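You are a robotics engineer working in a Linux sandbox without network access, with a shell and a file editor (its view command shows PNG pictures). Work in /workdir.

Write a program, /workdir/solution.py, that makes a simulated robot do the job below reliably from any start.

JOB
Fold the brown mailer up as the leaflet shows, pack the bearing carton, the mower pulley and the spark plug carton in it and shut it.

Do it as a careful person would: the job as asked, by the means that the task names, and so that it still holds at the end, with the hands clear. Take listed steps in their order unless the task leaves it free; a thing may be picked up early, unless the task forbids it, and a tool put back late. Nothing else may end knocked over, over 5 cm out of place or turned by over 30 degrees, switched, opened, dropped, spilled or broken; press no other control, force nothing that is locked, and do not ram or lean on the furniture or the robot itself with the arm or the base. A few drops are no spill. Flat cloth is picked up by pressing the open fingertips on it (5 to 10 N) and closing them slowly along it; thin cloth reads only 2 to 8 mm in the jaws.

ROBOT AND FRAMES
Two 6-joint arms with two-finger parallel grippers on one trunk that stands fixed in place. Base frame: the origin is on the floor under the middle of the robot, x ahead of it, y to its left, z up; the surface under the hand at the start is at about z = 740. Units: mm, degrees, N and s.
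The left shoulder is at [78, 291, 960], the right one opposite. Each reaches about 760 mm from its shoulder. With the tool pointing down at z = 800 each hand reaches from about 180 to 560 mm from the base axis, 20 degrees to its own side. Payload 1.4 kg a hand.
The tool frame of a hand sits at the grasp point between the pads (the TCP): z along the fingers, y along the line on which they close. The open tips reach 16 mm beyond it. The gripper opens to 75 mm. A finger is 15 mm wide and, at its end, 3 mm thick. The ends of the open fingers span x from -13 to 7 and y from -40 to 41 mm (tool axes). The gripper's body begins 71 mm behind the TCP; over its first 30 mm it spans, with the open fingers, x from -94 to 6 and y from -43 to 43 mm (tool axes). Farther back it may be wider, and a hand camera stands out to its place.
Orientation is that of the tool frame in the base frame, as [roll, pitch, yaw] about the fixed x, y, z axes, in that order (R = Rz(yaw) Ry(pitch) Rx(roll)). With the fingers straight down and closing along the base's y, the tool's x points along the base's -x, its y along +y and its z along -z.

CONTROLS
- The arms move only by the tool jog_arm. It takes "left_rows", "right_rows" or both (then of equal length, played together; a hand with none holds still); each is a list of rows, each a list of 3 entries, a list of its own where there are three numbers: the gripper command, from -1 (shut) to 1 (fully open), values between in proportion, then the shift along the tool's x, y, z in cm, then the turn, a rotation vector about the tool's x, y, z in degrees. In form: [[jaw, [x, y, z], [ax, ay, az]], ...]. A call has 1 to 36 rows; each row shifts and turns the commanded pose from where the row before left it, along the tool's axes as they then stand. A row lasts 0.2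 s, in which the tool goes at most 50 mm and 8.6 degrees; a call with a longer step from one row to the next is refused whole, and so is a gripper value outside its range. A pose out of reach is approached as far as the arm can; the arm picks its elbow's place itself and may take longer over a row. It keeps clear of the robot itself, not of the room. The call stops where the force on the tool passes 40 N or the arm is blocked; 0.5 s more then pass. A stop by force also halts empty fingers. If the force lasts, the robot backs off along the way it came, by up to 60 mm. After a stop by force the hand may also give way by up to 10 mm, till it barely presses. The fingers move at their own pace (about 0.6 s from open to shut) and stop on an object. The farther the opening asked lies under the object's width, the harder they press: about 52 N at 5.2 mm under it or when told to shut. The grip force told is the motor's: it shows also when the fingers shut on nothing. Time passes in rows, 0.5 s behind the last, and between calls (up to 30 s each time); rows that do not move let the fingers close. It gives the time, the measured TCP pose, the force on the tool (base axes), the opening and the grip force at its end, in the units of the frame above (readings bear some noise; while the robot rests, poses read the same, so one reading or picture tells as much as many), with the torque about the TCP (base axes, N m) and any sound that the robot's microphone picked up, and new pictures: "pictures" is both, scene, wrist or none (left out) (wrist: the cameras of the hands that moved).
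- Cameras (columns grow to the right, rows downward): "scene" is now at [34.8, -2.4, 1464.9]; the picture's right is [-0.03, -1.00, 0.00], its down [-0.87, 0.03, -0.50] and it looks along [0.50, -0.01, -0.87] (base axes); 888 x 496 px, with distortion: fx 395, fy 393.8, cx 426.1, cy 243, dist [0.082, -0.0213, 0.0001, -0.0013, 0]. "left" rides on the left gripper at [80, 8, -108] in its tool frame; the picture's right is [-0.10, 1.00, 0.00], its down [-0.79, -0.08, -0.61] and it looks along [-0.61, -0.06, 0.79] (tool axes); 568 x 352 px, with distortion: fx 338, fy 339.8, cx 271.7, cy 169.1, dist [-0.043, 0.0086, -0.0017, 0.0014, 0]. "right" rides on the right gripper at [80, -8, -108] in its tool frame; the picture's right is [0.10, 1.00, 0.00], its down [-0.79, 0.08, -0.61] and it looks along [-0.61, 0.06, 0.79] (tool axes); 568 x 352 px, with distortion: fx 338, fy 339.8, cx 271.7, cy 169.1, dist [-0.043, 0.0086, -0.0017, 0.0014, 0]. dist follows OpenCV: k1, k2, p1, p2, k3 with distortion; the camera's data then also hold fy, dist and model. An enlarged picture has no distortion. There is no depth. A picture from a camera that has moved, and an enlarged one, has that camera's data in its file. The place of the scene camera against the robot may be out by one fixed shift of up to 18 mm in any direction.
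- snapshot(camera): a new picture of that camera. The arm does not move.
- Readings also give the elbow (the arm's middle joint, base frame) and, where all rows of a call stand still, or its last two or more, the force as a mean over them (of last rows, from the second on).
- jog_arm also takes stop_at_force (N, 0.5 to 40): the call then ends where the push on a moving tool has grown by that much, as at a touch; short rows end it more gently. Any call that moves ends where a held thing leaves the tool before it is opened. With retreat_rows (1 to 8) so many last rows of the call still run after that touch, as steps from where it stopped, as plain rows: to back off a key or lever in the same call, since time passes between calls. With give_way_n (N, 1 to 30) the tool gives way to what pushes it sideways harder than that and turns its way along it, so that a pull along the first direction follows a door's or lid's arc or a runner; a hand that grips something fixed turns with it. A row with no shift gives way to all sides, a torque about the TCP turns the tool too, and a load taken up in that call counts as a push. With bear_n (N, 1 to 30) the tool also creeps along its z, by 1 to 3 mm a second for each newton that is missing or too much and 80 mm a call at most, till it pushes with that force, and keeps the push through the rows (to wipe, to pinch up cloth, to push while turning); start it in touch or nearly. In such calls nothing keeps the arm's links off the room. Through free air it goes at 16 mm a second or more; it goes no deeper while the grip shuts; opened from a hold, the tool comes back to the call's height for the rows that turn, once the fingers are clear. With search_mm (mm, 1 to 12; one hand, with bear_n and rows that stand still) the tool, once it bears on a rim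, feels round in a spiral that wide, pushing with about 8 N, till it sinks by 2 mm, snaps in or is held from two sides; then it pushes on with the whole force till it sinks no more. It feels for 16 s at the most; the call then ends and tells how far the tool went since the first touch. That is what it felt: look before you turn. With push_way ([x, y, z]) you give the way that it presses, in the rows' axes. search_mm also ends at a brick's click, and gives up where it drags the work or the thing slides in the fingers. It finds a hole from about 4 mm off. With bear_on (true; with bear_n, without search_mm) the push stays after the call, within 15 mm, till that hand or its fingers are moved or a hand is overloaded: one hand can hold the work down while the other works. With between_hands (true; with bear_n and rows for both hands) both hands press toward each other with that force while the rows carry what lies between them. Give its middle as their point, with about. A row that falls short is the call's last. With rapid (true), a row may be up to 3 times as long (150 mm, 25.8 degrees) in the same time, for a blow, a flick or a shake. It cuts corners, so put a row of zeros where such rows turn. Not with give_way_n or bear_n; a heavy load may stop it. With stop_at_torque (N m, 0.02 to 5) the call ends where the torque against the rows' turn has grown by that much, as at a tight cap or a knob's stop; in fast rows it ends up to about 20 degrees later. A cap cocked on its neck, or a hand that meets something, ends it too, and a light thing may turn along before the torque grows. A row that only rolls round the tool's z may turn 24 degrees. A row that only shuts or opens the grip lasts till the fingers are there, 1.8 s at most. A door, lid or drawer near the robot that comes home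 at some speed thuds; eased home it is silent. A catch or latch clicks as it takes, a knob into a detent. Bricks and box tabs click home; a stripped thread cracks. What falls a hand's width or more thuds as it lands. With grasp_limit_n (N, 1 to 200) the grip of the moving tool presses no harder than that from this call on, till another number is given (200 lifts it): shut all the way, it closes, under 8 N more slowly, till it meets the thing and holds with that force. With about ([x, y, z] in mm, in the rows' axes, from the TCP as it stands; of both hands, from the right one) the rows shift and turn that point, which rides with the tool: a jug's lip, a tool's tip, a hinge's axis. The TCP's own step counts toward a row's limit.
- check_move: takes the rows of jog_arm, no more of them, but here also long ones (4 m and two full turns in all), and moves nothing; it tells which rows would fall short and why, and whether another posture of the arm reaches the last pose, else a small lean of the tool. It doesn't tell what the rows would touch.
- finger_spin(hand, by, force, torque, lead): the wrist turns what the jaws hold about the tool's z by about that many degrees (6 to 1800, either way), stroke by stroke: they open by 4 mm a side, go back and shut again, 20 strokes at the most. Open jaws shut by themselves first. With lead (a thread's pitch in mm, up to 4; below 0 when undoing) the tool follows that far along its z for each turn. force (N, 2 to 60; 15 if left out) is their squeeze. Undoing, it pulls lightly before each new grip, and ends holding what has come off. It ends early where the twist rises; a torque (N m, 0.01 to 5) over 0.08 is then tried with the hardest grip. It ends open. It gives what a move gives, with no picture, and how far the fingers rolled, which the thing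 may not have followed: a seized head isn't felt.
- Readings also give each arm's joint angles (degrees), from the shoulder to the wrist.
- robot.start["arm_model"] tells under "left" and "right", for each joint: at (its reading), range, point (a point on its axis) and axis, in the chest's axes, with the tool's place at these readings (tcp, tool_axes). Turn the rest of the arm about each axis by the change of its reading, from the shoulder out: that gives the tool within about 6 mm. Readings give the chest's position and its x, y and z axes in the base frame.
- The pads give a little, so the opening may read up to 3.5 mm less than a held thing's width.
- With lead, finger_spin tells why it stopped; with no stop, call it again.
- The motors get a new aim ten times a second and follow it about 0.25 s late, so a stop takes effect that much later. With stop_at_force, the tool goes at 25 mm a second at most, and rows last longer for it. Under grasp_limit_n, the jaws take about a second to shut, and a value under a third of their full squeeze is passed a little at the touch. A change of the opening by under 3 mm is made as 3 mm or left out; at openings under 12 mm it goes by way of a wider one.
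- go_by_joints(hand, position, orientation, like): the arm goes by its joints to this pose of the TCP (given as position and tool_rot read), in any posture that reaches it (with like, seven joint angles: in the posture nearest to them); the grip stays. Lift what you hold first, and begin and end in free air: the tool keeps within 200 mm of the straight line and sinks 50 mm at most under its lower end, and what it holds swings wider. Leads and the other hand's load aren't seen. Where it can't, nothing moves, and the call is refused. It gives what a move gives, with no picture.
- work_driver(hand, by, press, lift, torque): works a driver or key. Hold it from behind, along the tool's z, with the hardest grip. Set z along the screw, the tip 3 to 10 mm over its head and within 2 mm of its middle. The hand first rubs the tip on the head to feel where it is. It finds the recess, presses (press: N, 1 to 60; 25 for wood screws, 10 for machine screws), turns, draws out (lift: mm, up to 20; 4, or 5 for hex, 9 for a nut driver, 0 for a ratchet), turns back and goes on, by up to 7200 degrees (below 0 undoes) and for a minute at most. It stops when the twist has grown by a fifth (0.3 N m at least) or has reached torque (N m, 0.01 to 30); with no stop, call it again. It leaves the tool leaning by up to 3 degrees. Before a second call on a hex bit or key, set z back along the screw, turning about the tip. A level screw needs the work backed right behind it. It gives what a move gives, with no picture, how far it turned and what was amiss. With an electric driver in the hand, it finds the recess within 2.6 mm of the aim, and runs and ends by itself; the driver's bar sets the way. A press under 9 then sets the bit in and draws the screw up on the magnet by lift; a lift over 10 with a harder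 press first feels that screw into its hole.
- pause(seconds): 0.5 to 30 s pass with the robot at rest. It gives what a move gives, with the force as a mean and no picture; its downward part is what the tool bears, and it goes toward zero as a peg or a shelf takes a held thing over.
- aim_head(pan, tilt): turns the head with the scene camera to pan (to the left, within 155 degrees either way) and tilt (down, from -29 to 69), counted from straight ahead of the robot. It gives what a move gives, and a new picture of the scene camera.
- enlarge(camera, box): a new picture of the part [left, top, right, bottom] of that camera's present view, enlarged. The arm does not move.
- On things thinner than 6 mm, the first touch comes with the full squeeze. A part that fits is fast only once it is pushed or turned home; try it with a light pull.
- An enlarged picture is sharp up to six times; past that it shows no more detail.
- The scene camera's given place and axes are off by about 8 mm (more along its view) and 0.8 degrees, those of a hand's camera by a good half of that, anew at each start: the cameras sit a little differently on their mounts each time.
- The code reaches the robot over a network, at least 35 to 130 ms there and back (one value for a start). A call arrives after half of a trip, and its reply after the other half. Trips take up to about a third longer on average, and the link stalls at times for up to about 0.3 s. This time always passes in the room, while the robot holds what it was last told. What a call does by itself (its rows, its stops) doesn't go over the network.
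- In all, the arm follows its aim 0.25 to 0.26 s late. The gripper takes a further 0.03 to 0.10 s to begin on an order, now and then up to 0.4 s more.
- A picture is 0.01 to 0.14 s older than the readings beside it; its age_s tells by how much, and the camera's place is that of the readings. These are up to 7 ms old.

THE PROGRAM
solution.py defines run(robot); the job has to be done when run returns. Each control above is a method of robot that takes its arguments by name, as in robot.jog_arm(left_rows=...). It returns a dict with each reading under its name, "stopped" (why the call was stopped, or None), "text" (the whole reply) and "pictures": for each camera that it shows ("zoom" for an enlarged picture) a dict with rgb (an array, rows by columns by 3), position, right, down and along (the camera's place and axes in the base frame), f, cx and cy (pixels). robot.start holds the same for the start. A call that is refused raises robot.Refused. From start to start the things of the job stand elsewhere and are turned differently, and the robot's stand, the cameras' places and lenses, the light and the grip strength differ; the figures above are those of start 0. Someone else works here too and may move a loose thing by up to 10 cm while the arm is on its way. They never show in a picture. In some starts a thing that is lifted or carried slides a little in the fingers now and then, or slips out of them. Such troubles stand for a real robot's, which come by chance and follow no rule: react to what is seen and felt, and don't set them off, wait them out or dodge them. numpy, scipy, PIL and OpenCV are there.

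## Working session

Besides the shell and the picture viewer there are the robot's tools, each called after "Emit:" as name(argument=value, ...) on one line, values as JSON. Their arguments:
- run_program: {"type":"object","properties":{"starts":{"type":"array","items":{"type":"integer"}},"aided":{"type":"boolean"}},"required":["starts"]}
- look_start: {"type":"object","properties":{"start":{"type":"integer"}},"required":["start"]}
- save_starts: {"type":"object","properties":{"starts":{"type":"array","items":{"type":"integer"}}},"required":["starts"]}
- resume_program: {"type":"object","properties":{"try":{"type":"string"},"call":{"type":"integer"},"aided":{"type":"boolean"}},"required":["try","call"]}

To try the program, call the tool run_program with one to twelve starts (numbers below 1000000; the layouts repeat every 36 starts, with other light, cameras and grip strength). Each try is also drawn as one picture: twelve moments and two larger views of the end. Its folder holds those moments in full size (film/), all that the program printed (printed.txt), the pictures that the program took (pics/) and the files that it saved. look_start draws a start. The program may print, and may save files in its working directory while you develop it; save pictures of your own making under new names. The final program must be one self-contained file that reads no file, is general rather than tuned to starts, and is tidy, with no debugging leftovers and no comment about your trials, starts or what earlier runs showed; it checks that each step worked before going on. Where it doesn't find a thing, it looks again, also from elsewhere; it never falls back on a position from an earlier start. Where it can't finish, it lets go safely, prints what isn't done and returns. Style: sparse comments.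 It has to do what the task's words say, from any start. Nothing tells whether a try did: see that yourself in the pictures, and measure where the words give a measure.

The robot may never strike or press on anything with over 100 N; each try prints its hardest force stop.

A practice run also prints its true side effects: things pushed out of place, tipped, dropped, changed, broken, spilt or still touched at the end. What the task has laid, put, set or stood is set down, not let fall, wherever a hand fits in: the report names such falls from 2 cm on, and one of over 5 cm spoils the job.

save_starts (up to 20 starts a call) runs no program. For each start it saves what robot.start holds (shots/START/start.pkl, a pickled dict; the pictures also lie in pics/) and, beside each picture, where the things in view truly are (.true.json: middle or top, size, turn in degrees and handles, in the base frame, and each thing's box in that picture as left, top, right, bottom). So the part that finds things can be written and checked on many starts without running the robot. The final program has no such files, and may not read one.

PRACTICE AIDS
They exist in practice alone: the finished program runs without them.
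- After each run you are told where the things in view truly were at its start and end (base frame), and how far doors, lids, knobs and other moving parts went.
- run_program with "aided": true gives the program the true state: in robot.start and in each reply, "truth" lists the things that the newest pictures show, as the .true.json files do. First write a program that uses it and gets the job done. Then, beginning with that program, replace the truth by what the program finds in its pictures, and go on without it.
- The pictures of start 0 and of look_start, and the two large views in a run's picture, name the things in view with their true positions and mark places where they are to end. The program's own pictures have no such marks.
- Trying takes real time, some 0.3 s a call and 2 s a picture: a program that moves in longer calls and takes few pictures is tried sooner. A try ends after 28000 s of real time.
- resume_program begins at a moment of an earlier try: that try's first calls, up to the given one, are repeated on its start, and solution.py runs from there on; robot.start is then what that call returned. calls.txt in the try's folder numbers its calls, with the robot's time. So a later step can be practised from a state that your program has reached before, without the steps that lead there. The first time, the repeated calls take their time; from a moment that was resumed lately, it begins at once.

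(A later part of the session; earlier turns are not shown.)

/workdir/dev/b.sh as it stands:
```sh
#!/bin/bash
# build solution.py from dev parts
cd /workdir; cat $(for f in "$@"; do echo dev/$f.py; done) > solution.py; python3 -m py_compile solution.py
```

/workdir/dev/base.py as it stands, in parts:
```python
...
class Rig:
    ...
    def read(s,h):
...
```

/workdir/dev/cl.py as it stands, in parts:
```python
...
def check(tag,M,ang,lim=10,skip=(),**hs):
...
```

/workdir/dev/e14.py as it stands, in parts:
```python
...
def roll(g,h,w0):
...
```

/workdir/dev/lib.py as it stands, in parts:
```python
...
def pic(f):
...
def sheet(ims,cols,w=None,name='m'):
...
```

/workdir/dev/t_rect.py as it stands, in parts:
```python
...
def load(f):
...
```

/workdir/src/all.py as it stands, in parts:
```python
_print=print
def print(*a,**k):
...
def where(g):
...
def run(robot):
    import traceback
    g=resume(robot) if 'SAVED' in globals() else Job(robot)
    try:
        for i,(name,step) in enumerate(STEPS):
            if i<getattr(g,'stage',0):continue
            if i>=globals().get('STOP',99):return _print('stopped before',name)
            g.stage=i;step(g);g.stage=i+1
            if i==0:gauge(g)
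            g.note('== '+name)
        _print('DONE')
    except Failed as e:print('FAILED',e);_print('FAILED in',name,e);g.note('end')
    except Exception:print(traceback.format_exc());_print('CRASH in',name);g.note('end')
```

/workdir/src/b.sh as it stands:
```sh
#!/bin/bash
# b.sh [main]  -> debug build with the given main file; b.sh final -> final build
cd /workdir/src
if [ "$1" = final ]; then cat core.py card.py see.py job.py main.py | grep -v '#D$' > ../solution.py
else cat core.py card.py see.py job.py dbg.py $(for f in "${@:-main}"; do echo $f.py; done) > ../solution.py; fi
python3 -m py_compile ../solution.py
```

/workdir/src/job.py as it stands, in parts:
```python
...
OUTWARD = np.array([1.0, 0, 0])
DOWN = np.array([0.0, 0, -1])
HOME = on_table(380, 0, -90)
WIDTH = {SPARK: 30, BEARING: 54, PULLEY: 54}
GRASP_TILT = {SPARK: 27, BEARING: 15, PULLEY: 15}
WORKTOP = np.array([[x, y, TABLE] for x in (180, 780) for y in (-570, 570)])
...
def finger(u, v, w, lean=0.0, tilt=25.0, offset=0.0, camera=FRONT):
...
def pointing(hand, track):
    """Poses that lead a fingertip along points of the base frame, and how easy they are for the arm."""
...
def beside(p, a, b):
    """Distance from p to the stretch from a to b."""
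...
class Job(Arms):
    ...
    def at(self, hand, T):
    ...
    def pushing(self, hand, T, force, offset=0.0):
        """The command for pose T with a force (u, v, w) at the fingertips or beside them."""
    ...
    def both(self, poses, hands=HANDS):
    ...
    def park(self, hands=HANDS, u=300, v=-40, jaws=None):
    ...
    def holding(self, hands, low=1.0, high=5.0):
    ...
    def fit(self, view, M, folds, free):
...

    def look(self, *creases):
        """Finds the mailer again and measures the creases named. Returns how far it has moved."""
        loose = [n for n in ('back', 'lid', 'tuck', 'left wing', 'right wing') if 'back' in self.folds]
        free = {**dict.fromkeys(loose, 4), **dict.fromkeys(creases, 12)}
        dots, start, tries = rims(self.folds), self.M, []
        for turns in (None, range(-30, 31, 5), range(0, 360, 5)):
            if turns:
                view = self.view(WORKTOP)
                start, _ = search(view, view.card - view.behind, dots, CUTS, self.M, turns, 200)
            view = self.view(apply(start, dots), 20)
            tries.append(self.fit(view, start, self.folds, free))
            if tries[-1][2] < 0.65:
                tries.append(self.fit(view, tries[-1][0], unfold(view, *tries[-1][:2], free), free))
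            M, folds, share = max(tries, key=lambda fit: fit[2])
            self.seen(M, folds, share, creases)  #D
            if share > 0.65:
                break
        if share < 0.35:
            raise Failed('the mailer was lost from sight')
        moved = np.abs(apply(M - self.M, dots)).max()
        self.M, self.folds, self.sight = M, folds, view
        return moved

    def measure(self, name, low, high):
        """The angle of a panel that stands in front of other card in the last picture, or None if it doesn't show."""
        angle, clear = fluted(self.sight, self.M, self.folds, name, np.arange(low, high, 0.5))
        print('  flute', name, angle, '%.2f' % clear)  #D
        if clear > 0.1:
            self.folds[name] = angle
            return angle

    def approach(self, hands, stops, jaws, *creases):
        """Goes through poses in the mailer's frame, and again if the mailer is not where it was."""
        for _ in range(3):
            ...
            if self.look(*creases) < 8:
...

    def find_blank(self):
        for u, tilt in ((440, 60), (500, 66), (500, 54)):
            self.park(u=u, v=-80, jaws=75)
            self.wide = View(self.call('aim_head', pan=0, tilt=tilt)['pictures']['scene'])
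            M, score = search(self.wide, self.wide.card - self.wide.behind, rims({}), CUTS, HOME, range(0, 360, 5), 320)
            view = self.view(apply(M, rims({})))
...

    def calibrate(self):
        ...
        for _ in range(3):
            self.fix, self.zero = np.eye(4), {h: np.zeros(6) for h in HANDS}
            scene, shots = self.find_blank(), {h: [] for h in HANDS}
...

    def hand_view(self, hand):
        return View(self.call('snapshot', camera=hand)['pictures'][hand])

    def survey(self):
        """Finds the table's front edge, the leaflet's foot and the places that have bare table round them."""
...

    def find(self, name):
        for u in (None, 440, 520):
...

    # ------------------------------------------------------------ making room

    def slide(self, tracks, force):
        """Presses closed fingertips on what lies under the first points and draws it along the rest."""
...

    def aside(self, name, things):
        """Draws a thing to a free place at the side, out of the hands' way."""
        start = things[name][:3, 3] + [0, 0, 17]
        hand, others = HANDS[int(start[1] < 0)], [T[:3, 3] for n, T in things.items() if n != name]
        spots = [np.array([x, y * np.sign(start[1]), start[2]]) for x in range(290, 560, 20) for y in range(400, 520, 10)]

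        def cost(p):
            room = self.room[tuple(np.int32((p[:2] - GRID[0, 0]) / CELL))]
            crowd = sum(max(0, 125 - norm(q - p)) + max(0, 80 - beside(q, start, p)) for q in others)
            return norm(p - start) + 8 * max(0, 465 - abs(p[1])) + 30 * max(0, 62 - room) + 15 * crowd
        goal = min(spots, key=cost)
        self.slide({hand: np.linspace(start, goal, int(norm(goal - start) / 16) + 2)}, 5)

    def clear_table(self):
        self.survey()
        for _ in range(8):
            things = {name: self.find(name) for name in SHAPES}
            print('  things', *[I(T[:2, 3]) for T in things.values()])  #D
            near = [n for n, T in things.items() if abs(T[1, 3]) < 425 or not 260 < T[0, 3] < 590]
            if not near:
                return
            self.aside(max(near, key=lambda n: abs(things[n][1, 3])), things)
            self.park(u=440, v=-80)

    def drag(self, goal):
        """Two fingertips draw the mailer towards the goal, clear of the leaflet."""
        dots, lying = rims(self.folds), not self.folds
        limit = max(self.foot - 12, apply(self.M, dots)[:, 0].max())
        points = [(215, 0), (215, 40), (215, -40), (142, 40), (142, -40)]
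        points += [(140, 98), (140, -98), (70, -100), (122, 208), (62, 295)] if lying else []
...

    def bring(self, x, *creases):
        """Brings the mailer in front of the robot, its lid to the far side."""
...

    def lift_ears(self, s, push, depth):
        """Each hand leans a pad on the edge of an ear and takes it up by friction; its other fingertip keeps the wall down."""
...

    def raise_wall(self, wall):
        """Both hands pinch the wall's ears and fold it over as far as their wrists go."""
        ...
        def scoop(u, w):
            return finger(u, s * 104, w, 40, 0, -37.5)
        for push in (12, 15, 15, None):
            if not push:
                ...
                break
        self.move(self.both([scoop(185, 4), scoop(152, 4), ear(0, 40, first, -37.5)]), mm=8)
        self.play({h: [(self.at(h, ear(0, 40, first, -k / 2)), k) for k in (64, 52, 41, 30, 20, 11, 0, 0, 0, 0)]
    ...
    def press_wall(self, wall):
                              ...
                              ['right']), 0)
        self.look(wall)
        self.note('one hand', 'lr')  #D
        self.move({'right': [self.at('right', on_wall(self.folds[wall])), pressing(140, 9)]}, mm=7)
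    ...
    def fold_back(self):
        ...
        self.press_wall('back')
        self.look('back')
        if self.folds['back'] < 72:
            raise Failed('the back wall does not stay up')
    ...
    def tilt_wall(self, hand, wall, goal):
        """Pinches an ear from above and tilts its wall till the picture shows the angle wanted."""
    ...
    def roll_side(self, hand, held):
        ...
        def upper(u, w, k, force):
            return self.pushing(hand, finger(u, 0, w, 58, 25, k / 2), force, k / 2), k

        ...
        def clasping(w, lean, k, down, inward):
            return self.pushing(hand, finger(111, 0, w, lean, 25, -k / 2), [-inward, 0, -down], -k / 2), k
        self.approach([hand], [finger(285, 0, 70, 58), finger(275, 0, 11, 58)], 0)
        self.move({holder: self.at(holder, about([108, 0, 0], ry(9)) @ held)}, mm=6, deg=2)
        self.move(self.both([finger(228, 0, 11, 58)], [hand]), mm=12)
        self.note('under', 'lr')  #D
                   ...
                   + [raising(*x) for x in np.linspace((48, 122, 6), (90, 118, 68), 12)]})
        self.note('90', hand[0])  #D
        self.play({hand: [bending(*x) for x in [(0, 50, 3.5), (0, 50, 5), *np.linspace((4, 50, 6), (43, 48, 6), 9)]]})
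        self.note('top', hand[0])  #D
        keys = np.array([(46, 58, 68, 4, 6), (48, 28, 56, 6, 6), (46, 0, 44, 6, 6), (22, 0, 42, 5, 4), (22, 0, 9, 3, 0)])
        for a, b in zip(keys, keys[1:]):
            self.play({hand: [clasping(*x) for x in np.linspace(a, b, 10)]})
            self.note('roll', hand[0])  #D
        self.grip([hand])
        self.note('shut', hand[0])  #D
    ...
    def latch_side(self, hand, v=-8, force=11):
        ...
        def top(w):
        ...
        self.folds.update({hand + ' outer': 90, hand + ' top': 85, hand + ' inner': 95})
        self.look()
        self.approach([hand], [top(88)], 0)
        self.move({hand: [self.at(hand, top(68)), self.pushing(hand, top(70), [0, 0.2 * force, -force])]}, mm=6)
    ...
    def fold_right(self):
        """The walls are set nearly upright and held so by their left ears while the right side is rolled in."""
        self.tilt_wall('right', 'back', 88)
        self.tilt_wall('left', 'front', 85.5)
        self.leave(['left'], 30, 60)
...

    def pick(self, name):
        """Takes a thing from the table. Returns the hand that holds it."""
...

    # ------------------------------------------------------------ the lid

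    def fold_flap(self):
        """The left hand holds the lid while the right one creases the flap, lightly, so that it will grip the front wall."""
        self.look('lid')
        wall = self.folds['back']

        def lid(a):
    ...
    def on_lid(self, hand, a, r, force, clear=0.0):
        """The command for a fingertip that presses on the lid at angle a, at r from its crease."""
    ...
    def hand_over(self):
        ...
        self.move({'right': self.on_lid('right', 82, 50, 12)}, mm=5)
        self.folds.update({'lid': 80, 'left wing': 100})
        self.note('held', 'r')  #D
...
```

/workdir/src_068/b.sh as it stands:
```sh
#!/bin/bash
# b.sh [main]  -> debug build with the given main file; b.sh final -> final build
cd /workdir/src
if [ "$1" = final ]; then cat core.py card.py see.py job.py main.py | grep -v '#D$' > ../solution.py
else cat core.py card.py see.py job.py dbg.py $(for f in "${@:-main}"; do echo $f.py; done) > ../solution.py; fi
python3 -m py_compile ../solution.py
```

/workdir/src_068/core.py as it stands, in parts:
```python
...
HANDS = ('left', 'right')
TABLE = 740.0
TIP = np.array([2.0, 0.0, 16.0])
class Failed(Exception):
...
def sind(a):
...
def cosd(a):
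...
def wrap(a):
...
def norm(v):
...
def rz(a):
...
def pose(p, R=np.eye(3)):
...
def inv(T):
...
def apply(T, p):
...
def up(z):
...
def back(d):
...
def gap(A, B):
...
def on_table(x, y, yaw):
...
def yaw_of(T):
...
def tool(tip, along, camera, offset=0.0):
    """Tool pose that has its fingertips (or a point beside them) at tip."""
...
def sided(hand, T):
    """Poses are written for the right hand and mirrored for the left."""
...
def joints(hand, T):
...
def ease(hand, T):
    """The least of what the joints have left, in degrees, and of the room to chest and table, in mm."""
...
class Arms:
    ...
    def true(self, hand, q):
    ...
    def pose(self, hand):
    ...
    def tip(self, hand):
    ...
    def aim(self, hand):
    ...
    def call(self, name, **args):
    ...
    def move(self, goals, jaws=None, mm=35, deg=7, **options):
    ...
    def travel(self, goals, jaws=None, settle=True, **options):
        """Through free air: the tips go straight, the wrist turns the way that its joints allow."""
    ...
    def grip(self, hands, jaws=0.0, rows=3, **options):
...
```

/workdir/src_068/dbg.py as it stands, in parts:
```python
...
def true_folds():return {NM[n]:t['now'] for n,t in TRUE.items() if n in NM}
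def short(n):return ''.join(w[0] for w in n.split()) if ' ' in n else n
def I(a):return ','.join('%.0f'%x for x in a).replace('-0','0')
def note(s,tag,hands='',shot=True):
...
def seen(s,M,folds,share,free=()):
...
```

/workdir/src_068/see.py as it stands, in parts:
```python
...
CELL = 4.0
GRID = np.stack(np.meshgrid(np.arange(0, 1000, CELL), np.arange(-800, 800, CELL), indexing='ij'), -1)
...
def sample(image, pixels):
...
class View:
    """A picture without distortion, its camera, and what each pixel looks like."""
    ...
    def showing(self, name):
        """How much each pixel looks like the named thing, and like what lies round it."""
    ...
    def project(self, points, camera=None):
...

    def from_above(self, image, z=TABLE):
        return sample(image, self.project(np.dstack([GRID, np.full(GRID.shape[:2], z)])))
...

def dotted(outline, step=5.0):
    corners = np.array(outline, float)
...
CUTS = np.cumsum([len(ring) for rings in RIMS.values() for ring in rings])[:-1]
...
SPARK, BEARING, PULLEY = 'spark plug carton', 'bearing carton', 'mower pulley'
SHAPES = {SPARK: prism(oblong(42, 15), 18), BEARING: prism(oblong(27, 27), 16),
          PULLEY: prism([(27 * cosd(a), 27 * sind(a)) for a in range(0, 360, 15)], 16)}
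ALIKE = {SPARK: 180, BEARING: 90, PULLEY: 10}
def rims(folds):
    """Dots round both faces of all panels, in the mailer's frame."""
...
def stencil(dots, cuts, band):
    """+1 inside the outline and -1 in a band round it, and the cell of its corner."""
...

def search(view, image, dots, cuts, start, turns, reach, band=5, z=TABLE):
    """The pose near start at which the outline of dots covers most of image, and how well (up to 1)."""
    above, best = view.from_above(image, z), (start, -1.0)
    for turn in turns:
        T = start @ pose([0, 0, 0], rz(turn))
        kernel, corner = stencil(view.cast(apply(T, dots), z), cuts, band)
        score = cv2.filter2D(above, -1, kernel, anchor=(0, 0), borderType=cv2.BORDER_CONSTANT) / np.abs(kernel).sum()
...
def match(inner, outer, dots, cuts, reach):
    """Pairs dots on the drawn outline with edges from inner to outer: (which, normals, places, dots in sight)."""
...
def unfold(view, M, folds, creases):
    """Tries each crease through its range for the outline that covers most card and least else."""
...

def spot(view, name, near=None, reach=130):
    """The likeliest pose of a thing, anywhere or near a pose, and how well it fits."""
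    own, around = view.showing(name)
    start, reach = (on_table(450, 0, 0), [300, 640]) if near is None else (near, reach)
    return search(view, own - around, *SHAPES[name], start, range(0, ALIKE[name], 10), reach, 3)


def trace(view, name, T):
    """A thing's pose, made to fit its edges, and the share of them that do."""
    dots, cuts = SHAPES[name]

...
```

```bash
cd /workdir && cat > dev/tc.py <<'E'
# tc.py RUN hand call... [name=angle]: clearances of the measured hand against the true mailer
exec(open('/workdir/dev/cl.py').read())
NM={'front wall':'front','back wall':'back','lid':'lid','tuck flap':'tuck'}
for _s in HANDS:NM.update({_s+' front ear':_s+' front ear',_s+' back ear':_s+' back ear',_s+' lid wing':_s+' wing',_s+' outer wall':_s+' outer',_s+' wall top':_s+' top',_s+' inner wall':_s+' inner'})
LOG,ST=pickle.load(open(f'/workdir/runs/{sys.argv[1]}/log.pkl','rb'));off=min(ST)-1 if min(ST)>len(LOG) or max(ST)>len(LOG) else 0
off=max(ST)-len(LOG) if max(ST)>len(LOG) else 0
for n in map(int,sys.argv[3:]):
    e=LOG[n-1-off];T=e['truth'];S=pickle.loads(ST[max([k for k in ST if k<=n] or [min(ST)])][1]);m=T['brown mailer'];M=S['gauge']@on_table(*m['centre'][:2],m['yaw'])
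    F={NM[k]:t['now'] for k,t in T.items() if k in NM};hs={h:(inv(M)@e['pose'][h],e['width'][h]) for h in HANDS if h[0] in sys.argv[2]}
    for h,(P,w) in hs.items():z=P[:3,2];print(n,h[0],'tip',apply(P,TIP).round(),'lean %.0f tilt %.0f'%(np.degrees(np.arctan2(-z[0],-z[2])),np.degrees(np.arcsin(z[1]))),'y',P[:3,1].round(2).tolist(),'q',joints(h,e['pose'][h]).round(),end=' ')
    check('',M,F,6,**hs)
E
python3 dev/tc.py 069_start3 r 360 362 364 366 368 372 376 379; echo;python3 dev/tc.py 069_start2 r 334 336 338 340 342 344 346; echo; python3 dev/tc.py 069_start0 r 340 342 344 346 349 351 353
```

```text
360 r tip [222. -15.   8.] lean 58 tilt 27 y [-0.52, 0.03, 0.85] q [-13.  53. 106.  -3.  31.  13.]  R m22(q5) f+/ri -0, f-/table 4
362 r tip [123.  -4.  94.] lean 59 tilt 25 y [-0.52, -0.01, 0.86] q [  1.  36. 116. -14.  38.  34.]  R m29(q5) f+/ri -1
364 r tip [95.  8. 76.] lean 59 tilt 20 y [-0.52, -0.04, 0.85] q [  7.  39. 118. -20.  42.  39.]  R m33(q5) f+/ri -1, f-/rbe 5, f-/ro 2
366 r tip [83.  5. 51.] lean 33 tilt 18 y [-0.86, -0.09, 0.51] q [ 18.  35. 109.   5.  69.  28.]  R m60(q5) f+/ri -1, f-/rbe 1, f-/rw 5, f-/ro -1, body/rw 2
368 r tip [ 87. -25.  33.] lean 2 tilt 23 y [-0.99, 0.11, 0.08] q [28. 41. 95. 22. 97. 29.]  R m63(q4) f+/ri 1, f-/rfe 1, f-/ro -1, f-/rt -1, f-/ri 5
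372 r tip [ 87. -29.  22.] lean 2 tilt 23 y [-1.0, 0.04, 0.05] q [29. 42. 96. 21. 97. 25.]  R m64(q4) f+/ri 0, f-/rfe 1, f-/ro -1, f-/rt -1
376 r tip [100. -29.  19.] lean 0 tilt 24 y [-1.0, 0.02, 0.02] q [28. 41. 98. 18. 98. 21.]  R m67(q4) f+/ri -1
379 r tip [105. -22.  90.] lean -1 tilt 24 y [-1.0, 0.05, 0.02] q [26. 34. 92. 31. 99. 22.]  R m54(q4) 

334 r tip [228.  -5.  16.] lean 60 tilt 26 y [-0.5, 0.01, 0.87] q [-13.  44. 139. -46.  38.  37.]  R m29(q5) f+/ri -1, f-/ri 3
336 r tip [129.  -8. 100.] lean 61 tilt 25 y [-0.49, 0.0, 0.87] q [  5.  26. 140. -41.  51.  53.]  R m32(q3) f+/ri -1
338 r tip [ 93. -13.  81.] lean 59 tilt 24 y [-0.5, 0.02, 0.86] q [ 11.  32. 137. -44.  56.  57.]  R m35(q3) f+/ri -1, f-/rfe 2, f-/ro -1
340 r tip [ 84. -12.  63.] lean 32 tilt 22 y [-0.85, -0.01, 0.53] q [ 22.  27. 121.  -4.  80.  45.]  R m51(q3) f+/ri -1, f-/rfe 1, f-/ro -1
342 r tip [ 85. -12.  50.] lean 5 tilt 22 y [-1.0, -0.02, 0.09] q [ 32.  36.  98.  27. 102.  43.]  R m58(q4) f+/ri -0, f-/rfe 0, f-/ro -1, f-/rt -1, f-/ri 6
344 r tip [88. -7. 34.] lean 4 tilt 23 y [-1.0, -0.02, 0.07] q [ 31.  38.  99.  24. 103.  43.]  R m61(q4) f+/ri -0, f-/rfe 1, f-/rbe 3, f-/ro -1, f-/rt 1
346 r tip [102.  -3.  29.] lean 5 tilt 23 y [-1.0, -0.01, 0.08] q [ 30.  37. 102.  20. 102.  42.]  R m65(q4) f+/rt 4, f+/ri -1, f-/rfe 4, f-/rbe 5, f-/ro 1, f-/rt 4

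340 r tip [227. -18.   6.] lean 56 tilt 27 y [-0.54, 0.03, 0.84] q [-12.  51. 109.  -2.  32.  11.]  R m23(q5) f+/table 5, f+/ri -0, f-/table 2
342 r tip [122. -12.  92.] lean 57 tilt 27 y [-0.54, 0.01, 0.84] q [  3.  34. 119. -13.  40.  32.]  R m31(q5) f+/ri -1
344 r tip [ 90. -16.  67.] lean 55 tilt 26 y [-0.55, 0.04, 0.83] q [  9.  38. 120. -20.  44.  38.]  R m35(q5) f+/ri -1, f-/rfe 0, f-/ro -1
346 r tip [ 82. -17.  47.] lean 27 tilt 23 y [-0.88, 0.04, 0.47] q [ 20.  34. 111.   4.  72.  28.]  R m61(q3) f+/ri -1, f-/rfe -1, f-/ro -1
349 r tip [ 84. -16.  31.] lean 2 tilt 22 y [-1.0, -0.0, 0.04] q [30. 39. 98. 22. 98. 25.]  R m63(q4) f+/ri 1, f-/rfe -1, f-/ro -1, f-/rt -1, f-/ri 4
351 r tip [ 86. -13.  10.] lean 2 tilt 23 y [-1.0, -0.01, 0.04] q [ 30.  42. 100.  17.  98.  25.]  R m68(q4) f+/ri 3, f-/rfe -0, f-/rbe 2, f-/ro -1, f-/rt -0, f-/ri 6
353 r tip [105. -13.   8.] lean 1 tilt 23 y [-1.0, -0.0, 0.02] q [ 28.  41. 101.  16.  98.  23.]  R m69(q4) f+/rfe 2, f+/rbe 2, f+/ro 5, f+/rt -1, f+/ri -1, f-/table 6, f-/rfe 3, f-/rbe 4, f-/ro 0, f-/rt 2
```

```bash
cd /workdir && python3 dev/crop.py 069_start6 2 33 100; grep -E '^(got|over|  items| >> stop)' runs/069_start6/log.txt | cut -c1-140 | tail -12; python3 - <<'E'
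import json,glob
for s in range(20):
    T={t['name']:t for f in glob.glob(f'/workdir/shots/{s}/pics/*.true.json') for t in (lambda j:j if isinstance(j,list) else j.get('things',j))(json.load(open(f)))}
    print(s,*[(n[0],[round(x) for x in T[n].get('centre',T[n].get('middle'))[:2]]) for n in('spark plug carton','bearing carton','mower pulley') if n in T],end=' | ' if s%2==0 else '\n')
E
```

```text
 >> stopped in row 10 (right hand): the held thing left the tool
 >> stopped in row 10 (left hand): the held thing left the tool
 >> stopped in row 8 (left hand): the held thing left the tool
got #476 725s (-1,4,3,-5/1) L[-182,134,19 e4,9,14 w0]
over #481 732s (-1,-2,0,-1/0) L[0,-2,96 e0,1,1 w0]
  items spark -179,152,9 bearing -467,-61,8 mower 436,-190,8
got #495 751s (1,1,0,0/0) L[-462,-60,6 e-1,2,1 w54]
over #499 758s (1,1,0,0/0) L[-63,4,94 e1,0,-1 w54]
  items spark -180,151,9 bearing -56,9,11 mower 435,-191,8
got #513 781s (1,1,0,0/0) R[224,330,33 e-20,-1,28 w1]
over #518 789s (1,1,0,0/0) R[64,4,95 e0,0,1 w0]
  items spark -180,151,9 bearing -56,9,11 mower 435,-191,8
0 ('s', [600, 239]) ('b', [376, 309]) ('m', [463, -324]) | 1 ('s', [298, 371]) ('b', [343, 512]) ('m', [234, -258])
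2 ('s', [383, 245]) ('b', [492, 233]) ('m', [397, -492]) | 3 ('s', [519, 373]) ('b', [560, 487]) ('m', [289, -176])
4 ('s', [417, 341]) ('b', [474, 450]) ('m', [439, -238]) | 5 ('s', [357, 273]) ('b', [290, 401]) ('m', [356, -369])
6 ('s', [456, 193]) ('b', [355, 356]) ('m', [202, -427]) | 7 ('s', [492, 403]) ('b', [418, 270]) ('m', [452, -342])
8 ('s', [574, 395]) ('b', [384, 350]) ('m', [324, -265]) | 9 ('s', [521, 380]) ('b', [575, 208]) ('m', [473, -323])
10 ('s', [437, 425]) ('b', [528, 290]) ('m', [612, -262]) | 11 ('s', [646, 334]) ('b', [323, 301]) ('m', [471, -490])
12 ('s', [711, 186]) ('b', [418, 362]) ('m', [528, -384]) | 13 ('s', [560, 352]) ('b', [383, 391]) ('m', [388, -251])
14 ('s', [411, 325]) ('b', [528, 395]) ('m', [522, -257]) | 15 ('s', [412, 408]) ('b', [467, 273]) ('m', [386, -269])
16 ('s', [554, 194]) ('b', [589, 314]) ('m', [491, -350]) | 17 ('s', [568, 214]) ('b', [303, 299]) ('m', [298, -400])
18 ('s', [398, 374]) ('b', [647, 210]) ('m', [505, -436]) | 19 ('s', [281, 415]) ('b', [535, 364]) ('m', [418, -434])
```

View /workdir/pics/m.png

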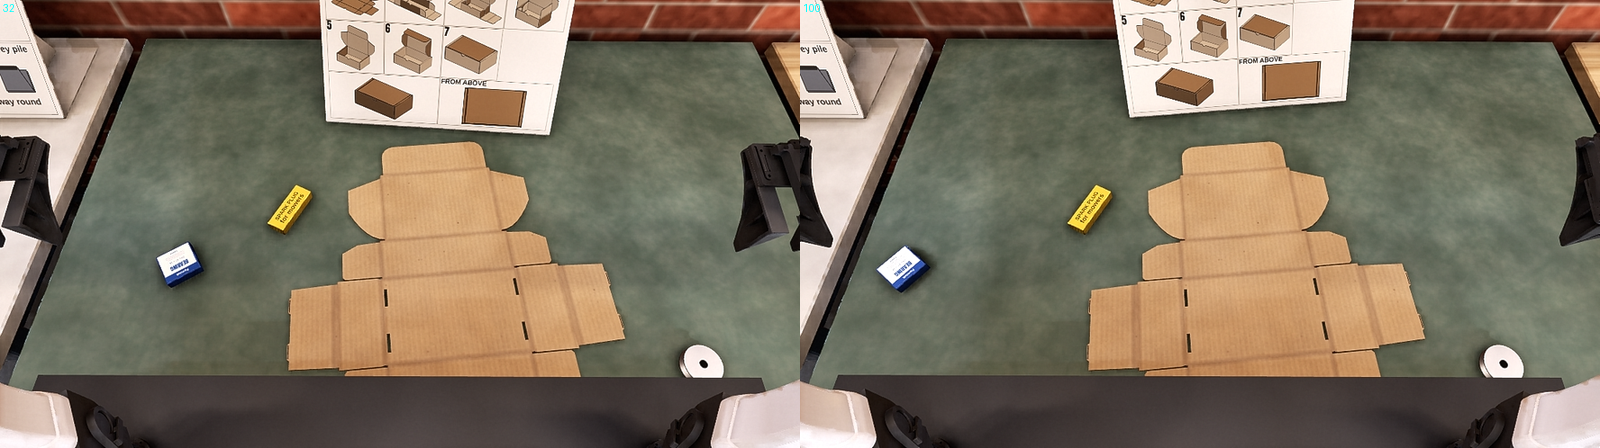

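```bash
cd /workdir
python3 - <<'E'
import re,glob,numpy as np
R=[]
for f in sorted(glob.glob('/workdir/runs/069_*/log.txt')):
    L=open(f).read().split('\n')
    for i,l in enumerate(L):
        m=re.match(r'  saw \S+ e(\S+) (\S+)',l)
        if m:
            e=np.array(list(map(float,m[1].split(','))));nx=next((x for x in L[i:] if x[:1].isalpha() or x[:2]=='=='),'')
            R.append((float(m[2]),np.hypot(*e[:2])+2*abs(e[2]),f[-9:-8],nx.split('#')[0]))
for a,b in((0,.2),(.2,.3),(.3,.4),(.4,.5),(.5,.6),(.6,.7),(.7,1.1)):
    S=[r for r in R if a<=r[0]<b];print(a,len(S),'bad:',[(r[0],int(r[1]),r[2],r[3]) for r in S if r[1]>7][:9], 'good at',sorted({r[3] for r in S if r[1]<=7}) if b<.65 else '')
E
```

```text
0 12 bad: [(0.19, 40, '0', 'set '), (0.05, 144, '1', 'square '), (0.08, 130, '1', 'square '), (0.07, 99, '1', 'square '), (0.09, 125, '1', 'square '), (0.16, 73, '3', 'square '), (0.11, 43, '4', 'square '), (0.18, 64, '4', 'set '), (0.17, 52, '4', 'far ')] good at []
0.2 5 bad: [(0.27, 31, '3', 'set '), (0.26, 38, '4', 'set ')] good at ['FAILED the mailer was lost from sight']
0.3 3 bad: [] good at ['FAILED the mailer was lost from sight']
0.4 7 bad: [(0.43, 8, '2', 'far '), (0.41, 9, '3', 'far '), (0.47, 361, '4', 'tilt '), (0.47, 361, '4', 'tilt '), (0.46, 360, '4', 'tilt '), (0.49, 360, '4', 'tilt ')] good at ['one hand ']
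0.5 17 bad: [(0.51, 360, '4', 'tilt '), (0.51, 360, '4', 'tilt '), (0.52, 360, '4', 'tilt ')] good at ['apex ', 'one hand ', 'tilt ', 'under ']
0.6 54 bad: [(0.67, 361, '4', 'tilt ')] good at 
0.7 220 bad: [] good at 
```

```bash
cd /workdir && cat > dev/ed.py <<'E'
class Ed:
    def __init__(s,f):s.f='/workdir/src/'+f;s.s=open(s.f).read()
    def rep(s,a,b,n=1):
        assert s.s.count(a)==n,(a,s.s.count(a));s.s=s.s.replace(a,b);return s
    def cut(s,a,b,new):
        assert s.s.count(a)==1,(a,s.s.count(a));i=s.s.index(a);j=s.s.index(b,i+1) if b else len(s.s);s.s=s.s[:i]+new+s.s[j:];return s
    def save(s):open(s.f,'w').write(s.s)
E
python3 - <<'E'
exec(open('/workdir/dev/ed.py').read())
e=Ed('see.py')
e.cut('def search(view, image','    for turn in turns:','''def search(view, above, dots, cuts, start, turns, reach, band=5):
    """The pose near start at which the outline of dots covers most of a map, and how well (up to 1)."""
    best = start, -1.0
''')
e.rep('stencil(view.cast(apply(T, dots), z), cuts, band)','stencil(view.cast(apply(T, dots)), cuts, band)')
e.cut('    def from_above(self','def dotted','''    def from_above(self, image):
        return sample(image, self.project(np.dstack([GRID, np.full(GRID.shape[:2], TABLE)])))

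    def cast(self, points):
        """Where points seem to lie on the table, in cells of the grid."""
        eye = self.pose[:3, 3]
        return ((eye + (points - eye) * (TABLE - eye[2]) / (points[:, 2:] - eye[2]))[:, :2] - GRID[0, 0])[:, ::-1] / CELL


''')
e.cut('def spot(view','def trace','''def spot(view, name, near=None, reach=130):
    """The likeliest pose of a thing, anywhere or near a pose, and how well it fits."""
    own, around = map(view.from_above, view.showing(name))
    _, labels, stats, _ = cv2.connectedComponentsWithStats(cv2.dilate(np.uint8(own > 0.5), np.ones((3, 3))))
    own[stats[labels, cv2.CC_STAT_AREA] > 800] = 0
    start, reach = (on_table(440, 0, 0), [330, 600]) if near is None else (near, reach)
    return search(view, own - around, *SHAPES[name], start, range(0, ALIKE[name], 10), reach, 3)


''')
e.save()
e=Ed('job.py')
e.rep('search(self.wide, self.wide.card - self.wide.behind, rims({}), CUTS, HOME, range(0, 360, 5), 320)','self.seek(self.wide, range(0, 360, 5), 320)')
e.rep('''            self.wide = View(self.call('aim_head\'''','''            self.M = HOME
            self.wide = View(self.call('aim_head\'''')
e.cut('    def look(self, *creases):','    def measure','''    def seek(self, view, turns, reach):
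        return search(view, view.from_above(view.card - view.behind), rims(self.folds), CUTS, self.M, turns, reach)

    def look(self, *creases, held=False):
        """Finds the mailer again and measures the creases named. Returns how far it has moved."""
        loose = [n for n in ('back', 'lid', 'tuck', 'left wing', 'right wing') if 'back' in self.folds]
        free = {**dict.fromkeys(loose, 4), **dict.fromkeys(creases, 12)}
        dots, M, folds, share = rims(self.folds), self.M, self.folds, 0.3
        for turns in [None] if held else [None, range(-30, 31, 5), range(-75, 76, 5)]:
            start = self.seek(self.view(WORKTOP), turns, 200)[0] if turns else self.M
            view = self.sight = self.view(apply(start, dots), 20)
            fits = [self.fit(view, start, self.folds, free)]
            if fits[0][2] < 0.65:
                fits.append(self.fit(view, fits[0][0], unfold(view, *fits[0][:2], free), free))
            M, folds, share = max([(M, folds, share), *fits], key=lambda fit: fit[2])
            self.seen(M, folds, share, creases)  #D
            if share > 0.55:
                break
        if share <= 0.3 and not held:
            raise Failed('the mailer was lost from sight')
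        moved = np.abs(apply(M - self.M, dots)).max()
        self.M, self.folds = M, folds
        return moved

''')
e.cut('    def approach(self','    def find_blank','''    def approach(self, hands, stops, jaws, *creases, settle=True, held=False):
        """Goes through poses in the mailer's frame, and again if the mailer is not where it was."""
        for _ in range(3):
            self.travel(self.both(stops, hands), jaws, settle)
            if self.look(*creases, held=held) < 8:
                return
            stops = [up(25) @ stops[-1], stops[-1]]

''')
e.rep('''        return View(self.call('snapshot', camera=hand)['pictures'][hand])
''','''        view = View(self.call('snapshot', camera=hand)['pictures'][hand])
        if hand in self.mounts:
            view.pose = self.pose(hand) @ self.mounts[hand]
        return view
''')
e.rep("self.fix, self.zero = np.eye(4), {h: np.zeros(6) for h in HANDS}","self.fix, self.zero, self.mounts = np.eye(4), {h: np.zeros(6) for h in HANDS}, {}")
e.cut('    def find(self, name):','    # ------------------------------------------------------------ making room','''    def outlooks(self):
        """Pictures of the table: from the head with the arms in several places, then from the hands."""
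        yield self.view(WORKTOP)
        for u in (440, 520):
            self.park(u=u, v=-80)
            yield self.view(WORKTOP)
        for v in (-120, 160):
            self.travel({h: HOME @ sided(h, finger(470, v, 200, 0, 0, camera=OUTWARD)) for h in HANDS}, settle=False)
            yield from map(self.hand_view, HANDS)
        self.park(u=440, v=-80)

    def find(self, name):
        for view in self.outlooks():
            T, score = spot(view, name)
            print('  spot', name[0], I(T[:2, 3]), '%.2f' % score)  #D
            if score > 0.42:
                return trace(view, name, T)[0]
        raise Failed(f'the {name} was not found')

    def eye(self, hand, name, T):
        """A thing's pose as the hand above it sees it, or None if it is no longer at T."""
        view = self.hand_view(hand)
        U, score = spot(view, name, T, 40)
        U, share = trace(view, name, U)
        print('  eye', name[0], I(U[:2, 3] - T[:2, 3]), '%.2f %.2f' % (score, share))  #D
        return U if score > 0.42 and gap(T, U)[0] < 30 else None

''')
e.cut('    def aside(self','    def drag(self','''    def aside(self, name, things):
        """Draws a thing to a free place at the side, out of the hands' way."""
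        T, others = things[name], [U[:3, 3] for n, U in things.items() if n != name]
        hand, side = HANDS[int(T[1, 3] < 0)], np.sign(T[1, 3])
        above = pointing(hand, [T[:3, 3] + [0, 0, 17]])[0][0] @ back(80)
        self.travel({hand: [up(60) @ above, above]}, 0, settle=False)
        start = (self.eye(hand, name, T) or [T])[0][:3, 3] + [0, 0, 17]
        spots = [np.array([x, y * side, start[2]]) for x in range(290, 560, 20) for y in range(400, 520, 10)]

        def cost(p):
            room = self.room[tuple(np.int32((p[:2] - GRID[0, 0]) / CELL))]
            crowd = sum(max(0, 125 - norm(q - p)) + max(0, 80 - beside(q, start, p)) for q in others)
            return norm(p - start) + 8 * max(0, 465 - abs(p[1])) + 30 * max(0, 62 - room) + 15 * crowd
        goal = min(spots, key=cost)
        self.slide({hand: np.linspace(start, goal, int(norm(goal - start) / 16) + 2)}, 5)

    def clear_table(self):
        self.survey()
        for _ in range(10):
            things = {name: self.find(name) for name in SHAPES}
            print('  things', *[I(T[:2, 3]) for T in things.values()])  #D
            near = [n for n, T in things.items() if abs(T[1, 3]) < 425 or not 260 < T[0, 3] < 590]
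            if not near:
                return
            self.aside(max(near, key=lambda n: abs(things[n][1, 3])), things)
            self.park(u=440, v=-80)
        raise Failed('no room could be made round the mailer')

''')
e.rep('''        start = (self.eye(hand, name, T) or [T])[0][:3, 3] + [0, 0, 17]
''','''        T = self.eye(hand, name, T)
        if T is None:
            return
        start = T[:3, 3] + [0, 0, 17]
''')
e.cut('    def lift_ears(self','    def raise_wall','''    def lift_ear(self, hand, wall):
        """One fingertip is planted on the wall; the other squeezes the ear's edge and rolls it up till it keeps a set."""
        s, name = 1 if wall == 'back' else -1, f'{hand} {wall} ear'

        def span(a, w=3.0, jaws=75):
            return finger(98.5, s * 95, w, -1.5 - a, 8, jaws / 2)

        def rolled(a, force):
            return self.pushing(hand, span(a, jaws=69), force * DOWN, 34.5)
        self.approach([hand], [up(85) @ span(0), span(0, 22)], 75)
        self.move({hand: [self.at(hand, span(0, 0))] + [self.pushing(hand, span(0), f * DOWN, 33) for f in (10, 20)]}, mm=7)
        self.note('planted', hand[0])  #D
        self.grip([hand], rows=6, grasp_limit_n=8)
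        self.note('squeeze', hand[0])  #D
        self.move({hand: [rolled(a, 20) for a in (0, 1, 2, 3, 4, 6, 8, *range(10, 44, 3))]})
        self.note('rolled', hand[0])  #D
        self.move({hand: [rolled(a, 20) for a in range(38, 21, -4)]})
        self.grip([hand], 75, grasp_limit_n=200)
        self.move(self.both([span(22), span(22, 30), span(0, 90), finger(230, s * 60, 130, 15, 8)], [hand]), mm=14)
        self.folds[name] = 20
        self.look(name)
        self.note('set', hand[0])  #D

''')
e.cut('        for push in (12, 15, 15, None):',"        self.move(self.both([scoop(185, 4)","""        for hand, name in zip(HANDS, ears):
            for _ in range(4):
                if self.folds.get(name, 0) < 12:
                    self.lift_ear(hand, wall)
            if self.folds[name] < 12:
                raise Failed(f'the {name} could not be lifted')
        self.approach(HANDS, [scoop(195, 70), scoop(190, 25)], 75, *ears)
""")
e.rep('''        self.look('back')
        if wall == 'front':''','''        self.look('back', held=True)
        if wall == 'front':''')
e.rep('''        self.look(wall)
        self.note('one hand\'''','''        self.look(wall, held=True)
        self.note('one hand\'''')
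e.rep("self.approach([hand], [finger(285, 0, 70, 58), finger(275, 0, 11, 58)], 0)","self.approach([hand], [finger(285, -5, 70, 45), finger(275, -5, 13, 52)], 0, settle=False, held=True)")
e.rep("finger(228, 0, 11, 58)","finger(228, -5, 12, 58)")
e.rep("finger(u, 0, w, 58, 25, k / 2)","finger(u, -5, w, 58, 27, k / 2)")
e.rep("finger(111, 0, w, lean, 25, -k / 2)","finger(111, -3, w, lean, 27, -k / 2)")
e.rep('''        self.note('90', hand[0])  #D
''','''        self.folds.update({hand + ' outer': 87, hand + ' top': 7, hand + ' inner': 6})
        self.look(held=True)
        self.note('90', hand[0])  #D
''')
e.rep('''        self.note('top', hand[0])  #D
''','''        self.folds.update({hand + ' outer': 90, hand + ' top': 40, hand + ' inner': 13})
        self.note('top', hand[0])  #D
''')
e.rep('''        for a, b in zip(keys, keys[1:]):
''','''        for a, b in zip(keys, keys[1:]):
            self.look(held=True)
            self.folds.update({hand + ' top': 90, hand + ' inner': 40})
''')
e.rep('''        self.look()
        self.approach([hand], [top(88)], 0)''','''        self.look(held=True)
        self.approach([hand], [top(88)], 0, held=True)''')
e.rep('''        self.tilt_wall('right', 'back', 88)
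''','''        self.bring(405, 'back')
        self.tilt_wall('right', 'back', 88)
''')
e.cut('    def pick(self, name):','    # ------------------------------------------------------------ the lid','''    def gripping(self, name, hand):
        return self.holding([hand], WIDTH[name] - 7, WIDTH[name] + 4)

    def pick(self, name, hand, T):
        """Takes a thing from the table. Returns whether the hand has it."""
        def grasp(T, turn, z):
            way = rz(turn)[:, 0]
            return tool([*T[:2, 3], TABLE + z], way * sind(GRASP_TILT[name]) + DOWN * cosd(GRASP_TILT[name]), -way)

        def best(T, turns):
            return max(turns, key=lambda a: min(25, *(ease(hand, grasp(T, a, z)) for z in (5, 70))) - abs(wrap(a)) / 10)
        turn = best(T, yaw_of(T) + np.arange(0, 360, ALIKE[name]))
        self.travel({hand: [grasp(T, turn, 130), grasp(T, turn, 15) @ back(70)]}, min(75, WIDTH[name] + 30))
        T = self.eye(hand, name, T)
        if T is None:
            return False
        turn += wrap((yaw_of(T) - turn) * 360 / ALIKE[name]) * ALIKE[name] / 360
        self.move({hand: grasp(T, turn, 35)}, mm=15)
        self.move({hand: grasp(T, turn, 5)}, mm=8)
        self.grip([hand], rows=6, grasp_limit_n=12)
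        self.note('got', hand[0])  #D
        self.move({hand: grasp(T, turn, 30)}, mm=12)
        return self.gripping(name, hand)

    def put(self, name, hand):
        """Sets the spark plug carton in the middle and slides the others up to it. Returns whether it got there."""
        def over(u, w, v=4):
            return finger(u, v - 7, w, 0, 27) if name == SPARK else finger(u, v, w, 15, 9, camera=OUTWARD)
        first, last = (0, 0) if name == SPARK else (58, 46)
        self.travel(self.both([over(230, 35, -25)], [hand]), settle=False)
        if not self.gripping(name, hand):
            return False
        self.look()
        self.travel(self.both([over(185, 100, -25), over(first, 100, -25), over(first, 90)], [hand]))
        self.note('over', hand[0])  #D
        if not self.gripping(name, hand):
            return False
        self.look(held=True)
        self.move(self.both([over(first, 25)], [hand]), mm=15)
        self.move(self.both([over(first, 8), over(last, 7)], [hand]), mm=6)
        self.note('down', hand[0])  #D
        self.grip([hand], WIDTH[name] + 8)
        self.move(self.both([over(last, 90), over(last, 110, -25)], [hand]), mm=20)
        return True

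    def pack_one(self, name):
        for _ in range(6):
            T = self.find(name)
            hand, (u, v, _) = HANDS[int(T[1, 3] < 0)], apply(inv(self.M), T[:3, 3])
            if abs(u) < 90 and abs(v) < 60:
                return
            done = self.pick(name, hand, T) and self.put(name, hand)
            self.grip([hand], 75, 1, grasp_limit_n=200)
            self.travel({hand: up(max(0, TABLE + 110 - self.tip(hand)[2])) @ self.aim(hand)}, settle=False)
            self.park([hand])
            self.where()  #D
            if done:
                return
        raise Failed(f'the {name} could not be packed')

    def pack(self):
        for name in SHAPES:
            self.pack_one(name)

''')
e.rep('''        self.look('lid')
        start = self.folds['lid']
        self.travel({'right': [self.on_lid('right', start, 50''','''        self.travel(self.both([finger(260, 0, 170, 20, 5)], ['right']), 0, settle=False)
        self.look('lid', held=True)
        start = self.folds['lid']
        self.travel({'right': [self.on_lid('right', start, 50''')
e.rep('''        self.look('lid')
        start = self.folds['lid']
        self.travel({'left': [up(90)''','''        self.look('lid', held=True)
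        start = self.folds['lid']
        self.travel({'left': [up(90)''')
e.rep("self.folds.update({'lid': 80, 'left wing': 100})","self.folds.update({'lid': 88, 'left wing': 100})")
e.save()
e=Ed('all.py')
e.rep("    except Exception:print(traceback.format_exc());_print('CRASH in',name);g.note('end')\n","""    except Exception:print(traceback.format_exc());_print('CRASH in',name);g.note('end')
    finally:
        if TRUE:print('final',{short(k):round(v) for k,v in true_folds().items()});g.where()
        robot.aim_head(pan=150,tilt=-25)
""")
e.save()
E
src/b.sh main all
cat > dev/t11.py <<'E'
exec(open('/workdir/dev/lib.py').read())
import glob
for run,f in [(r,sorted(glob.glob(f'/workdir/runs/{r}/pics/*zoom.png'))) for r in sys.argv[1:]]:
    LOG,ST=pickle.load(open(f'/workdir/runs/{run}/log.pkl','rb'));S=pickle.loads(ST[min(ST)][1]);T=LOG[min(ST)-1]['truth']
    v=View(pic(f[2][:-4]));v.pose=v.pose@S['fix'];o=[]
    for n in SHAPES:
        U,sc=spot(v,n);U,sh=trace(v,n,U);o.append('%s %s %.2f %.2f'%(n[0],U[:2,3].round(),sc,sh))
    print(run,f[2][-12:],*o)
E
python3 dev/t11.py 069_start{0,1,2,3,4,6}
```

```text
069_start0 032_zoom.png s [593. 241.] 0.85 0.98 b [370. 310.] 0.83 0.89 m [ 458. -322.] 0.83 1.00
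069_start1 032_zoom.png s [295. 367.] 0.87 0.99 b [337. 507.] 0.77 0.98 m [ 234. -259.] 0.80 1.00
069_start2 033_zoom.png s [384. 242.] 0.84 1.00 b [492. 229.] 0.88 1.00 m [ 389. -493.] 0.80 0.93
069_start3 032_zoom.png s [507. 379.] 0.81 0.94 b [548. 492.] 0.80 0.93 m [ 282. -171.] 0.80 1.00
069_start4 033_zoom.png s [409. 343.] 0.85 0.98 b [464. 451.] 0.80 0.95 m [ 435. -234.] 0.84 1.00
069_start6 033_zoom.png s [452. 187.] 0.84 1.00 b [353. 348.] 0.83 0.92 m [128. 516.] 0.29 0.00
```

```bash
cd /workdir && python3 - <<'E'
exec(open('/workdir/dev/ed.py').read())
e=Ed('see.py')
e.cut("    _, labels, stats, _ = cv2.connectedComponentsWithStats(cv2.dilate","    start, reach =","""    if name == PULLEY:
        # The leaflet and the robot are as pale as the pulley, but much larger.
        disc = cv2.getStructuringElement(cv2.MORPH_ELLIPSE, (25, 25))
        own *= 1 - cv2.morphologyEx(np.uint8(view.from_above(view.table) < 0.5), cv2.MORPH_OPEN, disc)
""")
e.save()
E
src/b.sh main all; python3 dev/t11.py 069_start{0,1,2,3,4,6} 057_start12; cat > dev/t12.py <<'E'
exec(open('/workdir/dev/lib.py').read())
for s in range(20):
    f=f'/workdir/shots/{s}/pics/000_scene';v=View(pic(f));j=json.load(open(f+'.true.json'));T={t['name']:t for t in (j if isinstance(j,list) else j['things'])};o=[]
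    for n in SHAPES:
        U,sc=spot(v,n);d=norm(U[:2,3]-T[n]['centre'][:2]) if n in T else 999
        if d>25 or sc<.55:o.append('%s %s %.2f d%.0f'%(n[0],U[:2,3].round(),sc,d))
    if o:print(s,*o)
E
python3 dev/t12.py
```

```text
069_start0 032_zoom.png s [593. 241.] 0.85 0.98 b [370. 310.] 0.83 0.89 m [ 458. -322.] 0.83 1.00
069_start1 032_zoom.png s [295. 367.] 0.87 0.99 b [337. 507.] 0.77 0.98 m [ 234. -259.] 0.80 1.00
069_start2 033_zoom.png s [384. 242.] 0.84 1.00 b [492. 229.] 0.88 1.00 m [ 389. -493.] 0.80 0.93
069_start3 032_zoom.png s [507. 379.] 0.81 0.94 b [548. 492.] 0.80 0.93 m [ 282. -171.] 0.80 1.00
069_start4 033_zoom.png s [409. 343.] 0.85 0.98 b [464. 451.] 0.80 0.95 m [ 435. -234.] 0.84 1.00
069_start6 033_zoom.png s [452. 187.] 0.84 1.00 b [353. 348.] 0.83 0.92 m [ 640. -251.] 0.58 0.70
0 s [500. 208.] 0.28 d105 b [376. 336.] 0.53 d27
3 s [424. 348.] 0.27 d98 b [332. 516.] 0.25 d230
5 m [ 368. -404.] 0.82 d37
6 s [436.  60.] 0.30 d134 m [664. -60.] 0.38 d590
7 s [460. 404.] 0.25 d32
8 s [572. 400.] 0.31 d5
9 b [456. 292.] 0.28 d146
10 s [440. 424.] 0.45 d3
11 s [ 400. -196.] 0.28 d584 m [ 452. -492.] 0.49 d19
12 s [452.  96.] 0.29 d274
13 s [548. -12.] 0.27 d364
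14 b [ 516. -240.] 0.29 d635
15 s [400. 432.] 0.81 d27 b [456. 296.] 0.71 d25 m [ 372. -240.] 0.81 d32
17 s [ 552. -176.] 0.27 d390
19 b [256. 428.] 0.21 d286 m [ 396. -416.] 0.61 d28Traceback (most recent call last):
  File "/workdir/dev/t11.py", line 4, in <module>
    LOG,ST=pickle.load(open(f'/workdir/runs/{run}/log.pkl','rb'));S=pickle.loads(ST[min(ST)][1]);T=LOG[min(ST)-1]['truth']
                                                                    ~~~~~~~~~~~~^^^^^^^^^^^^^^^^
TypeError: a bytes-like object is required, not 'int'
```

```bash
cd /workdir && cat > dev/t13.py <<'E'
exec(open('/workdir/dev/lib.py').read())
LOG,ST=pickle.load(open(f'/workdir/runs/069_start6/log.pkl','rb'));S=pickle.loads(ST[min(ST)][1])
v=View(pic('/workdir/runs/069_start6/pics/033_zoom'));v.pose=v.pose@S['fix'];own,ar=map(v.from_above,v.showing(PULLEY));t=v.from_above(v.table)
big=cv2.morphologyEx(np.uint8(t<0.5),cv2.MORPH_OPEN,cv2.getStructuringElement(cv2.MORPH_ELLIPSE,(25,25)))
sheet([np.uint8(np.dstack([own,t,v.from_above(v.card)])*255)[::-1,::-1].copy(),np.uint8(np.dstack([own,big*.5,0*t])*255)[::-1,::-1].copy()],2,800)
E
python3 dev/t13.py
```

```text
(no output)
```

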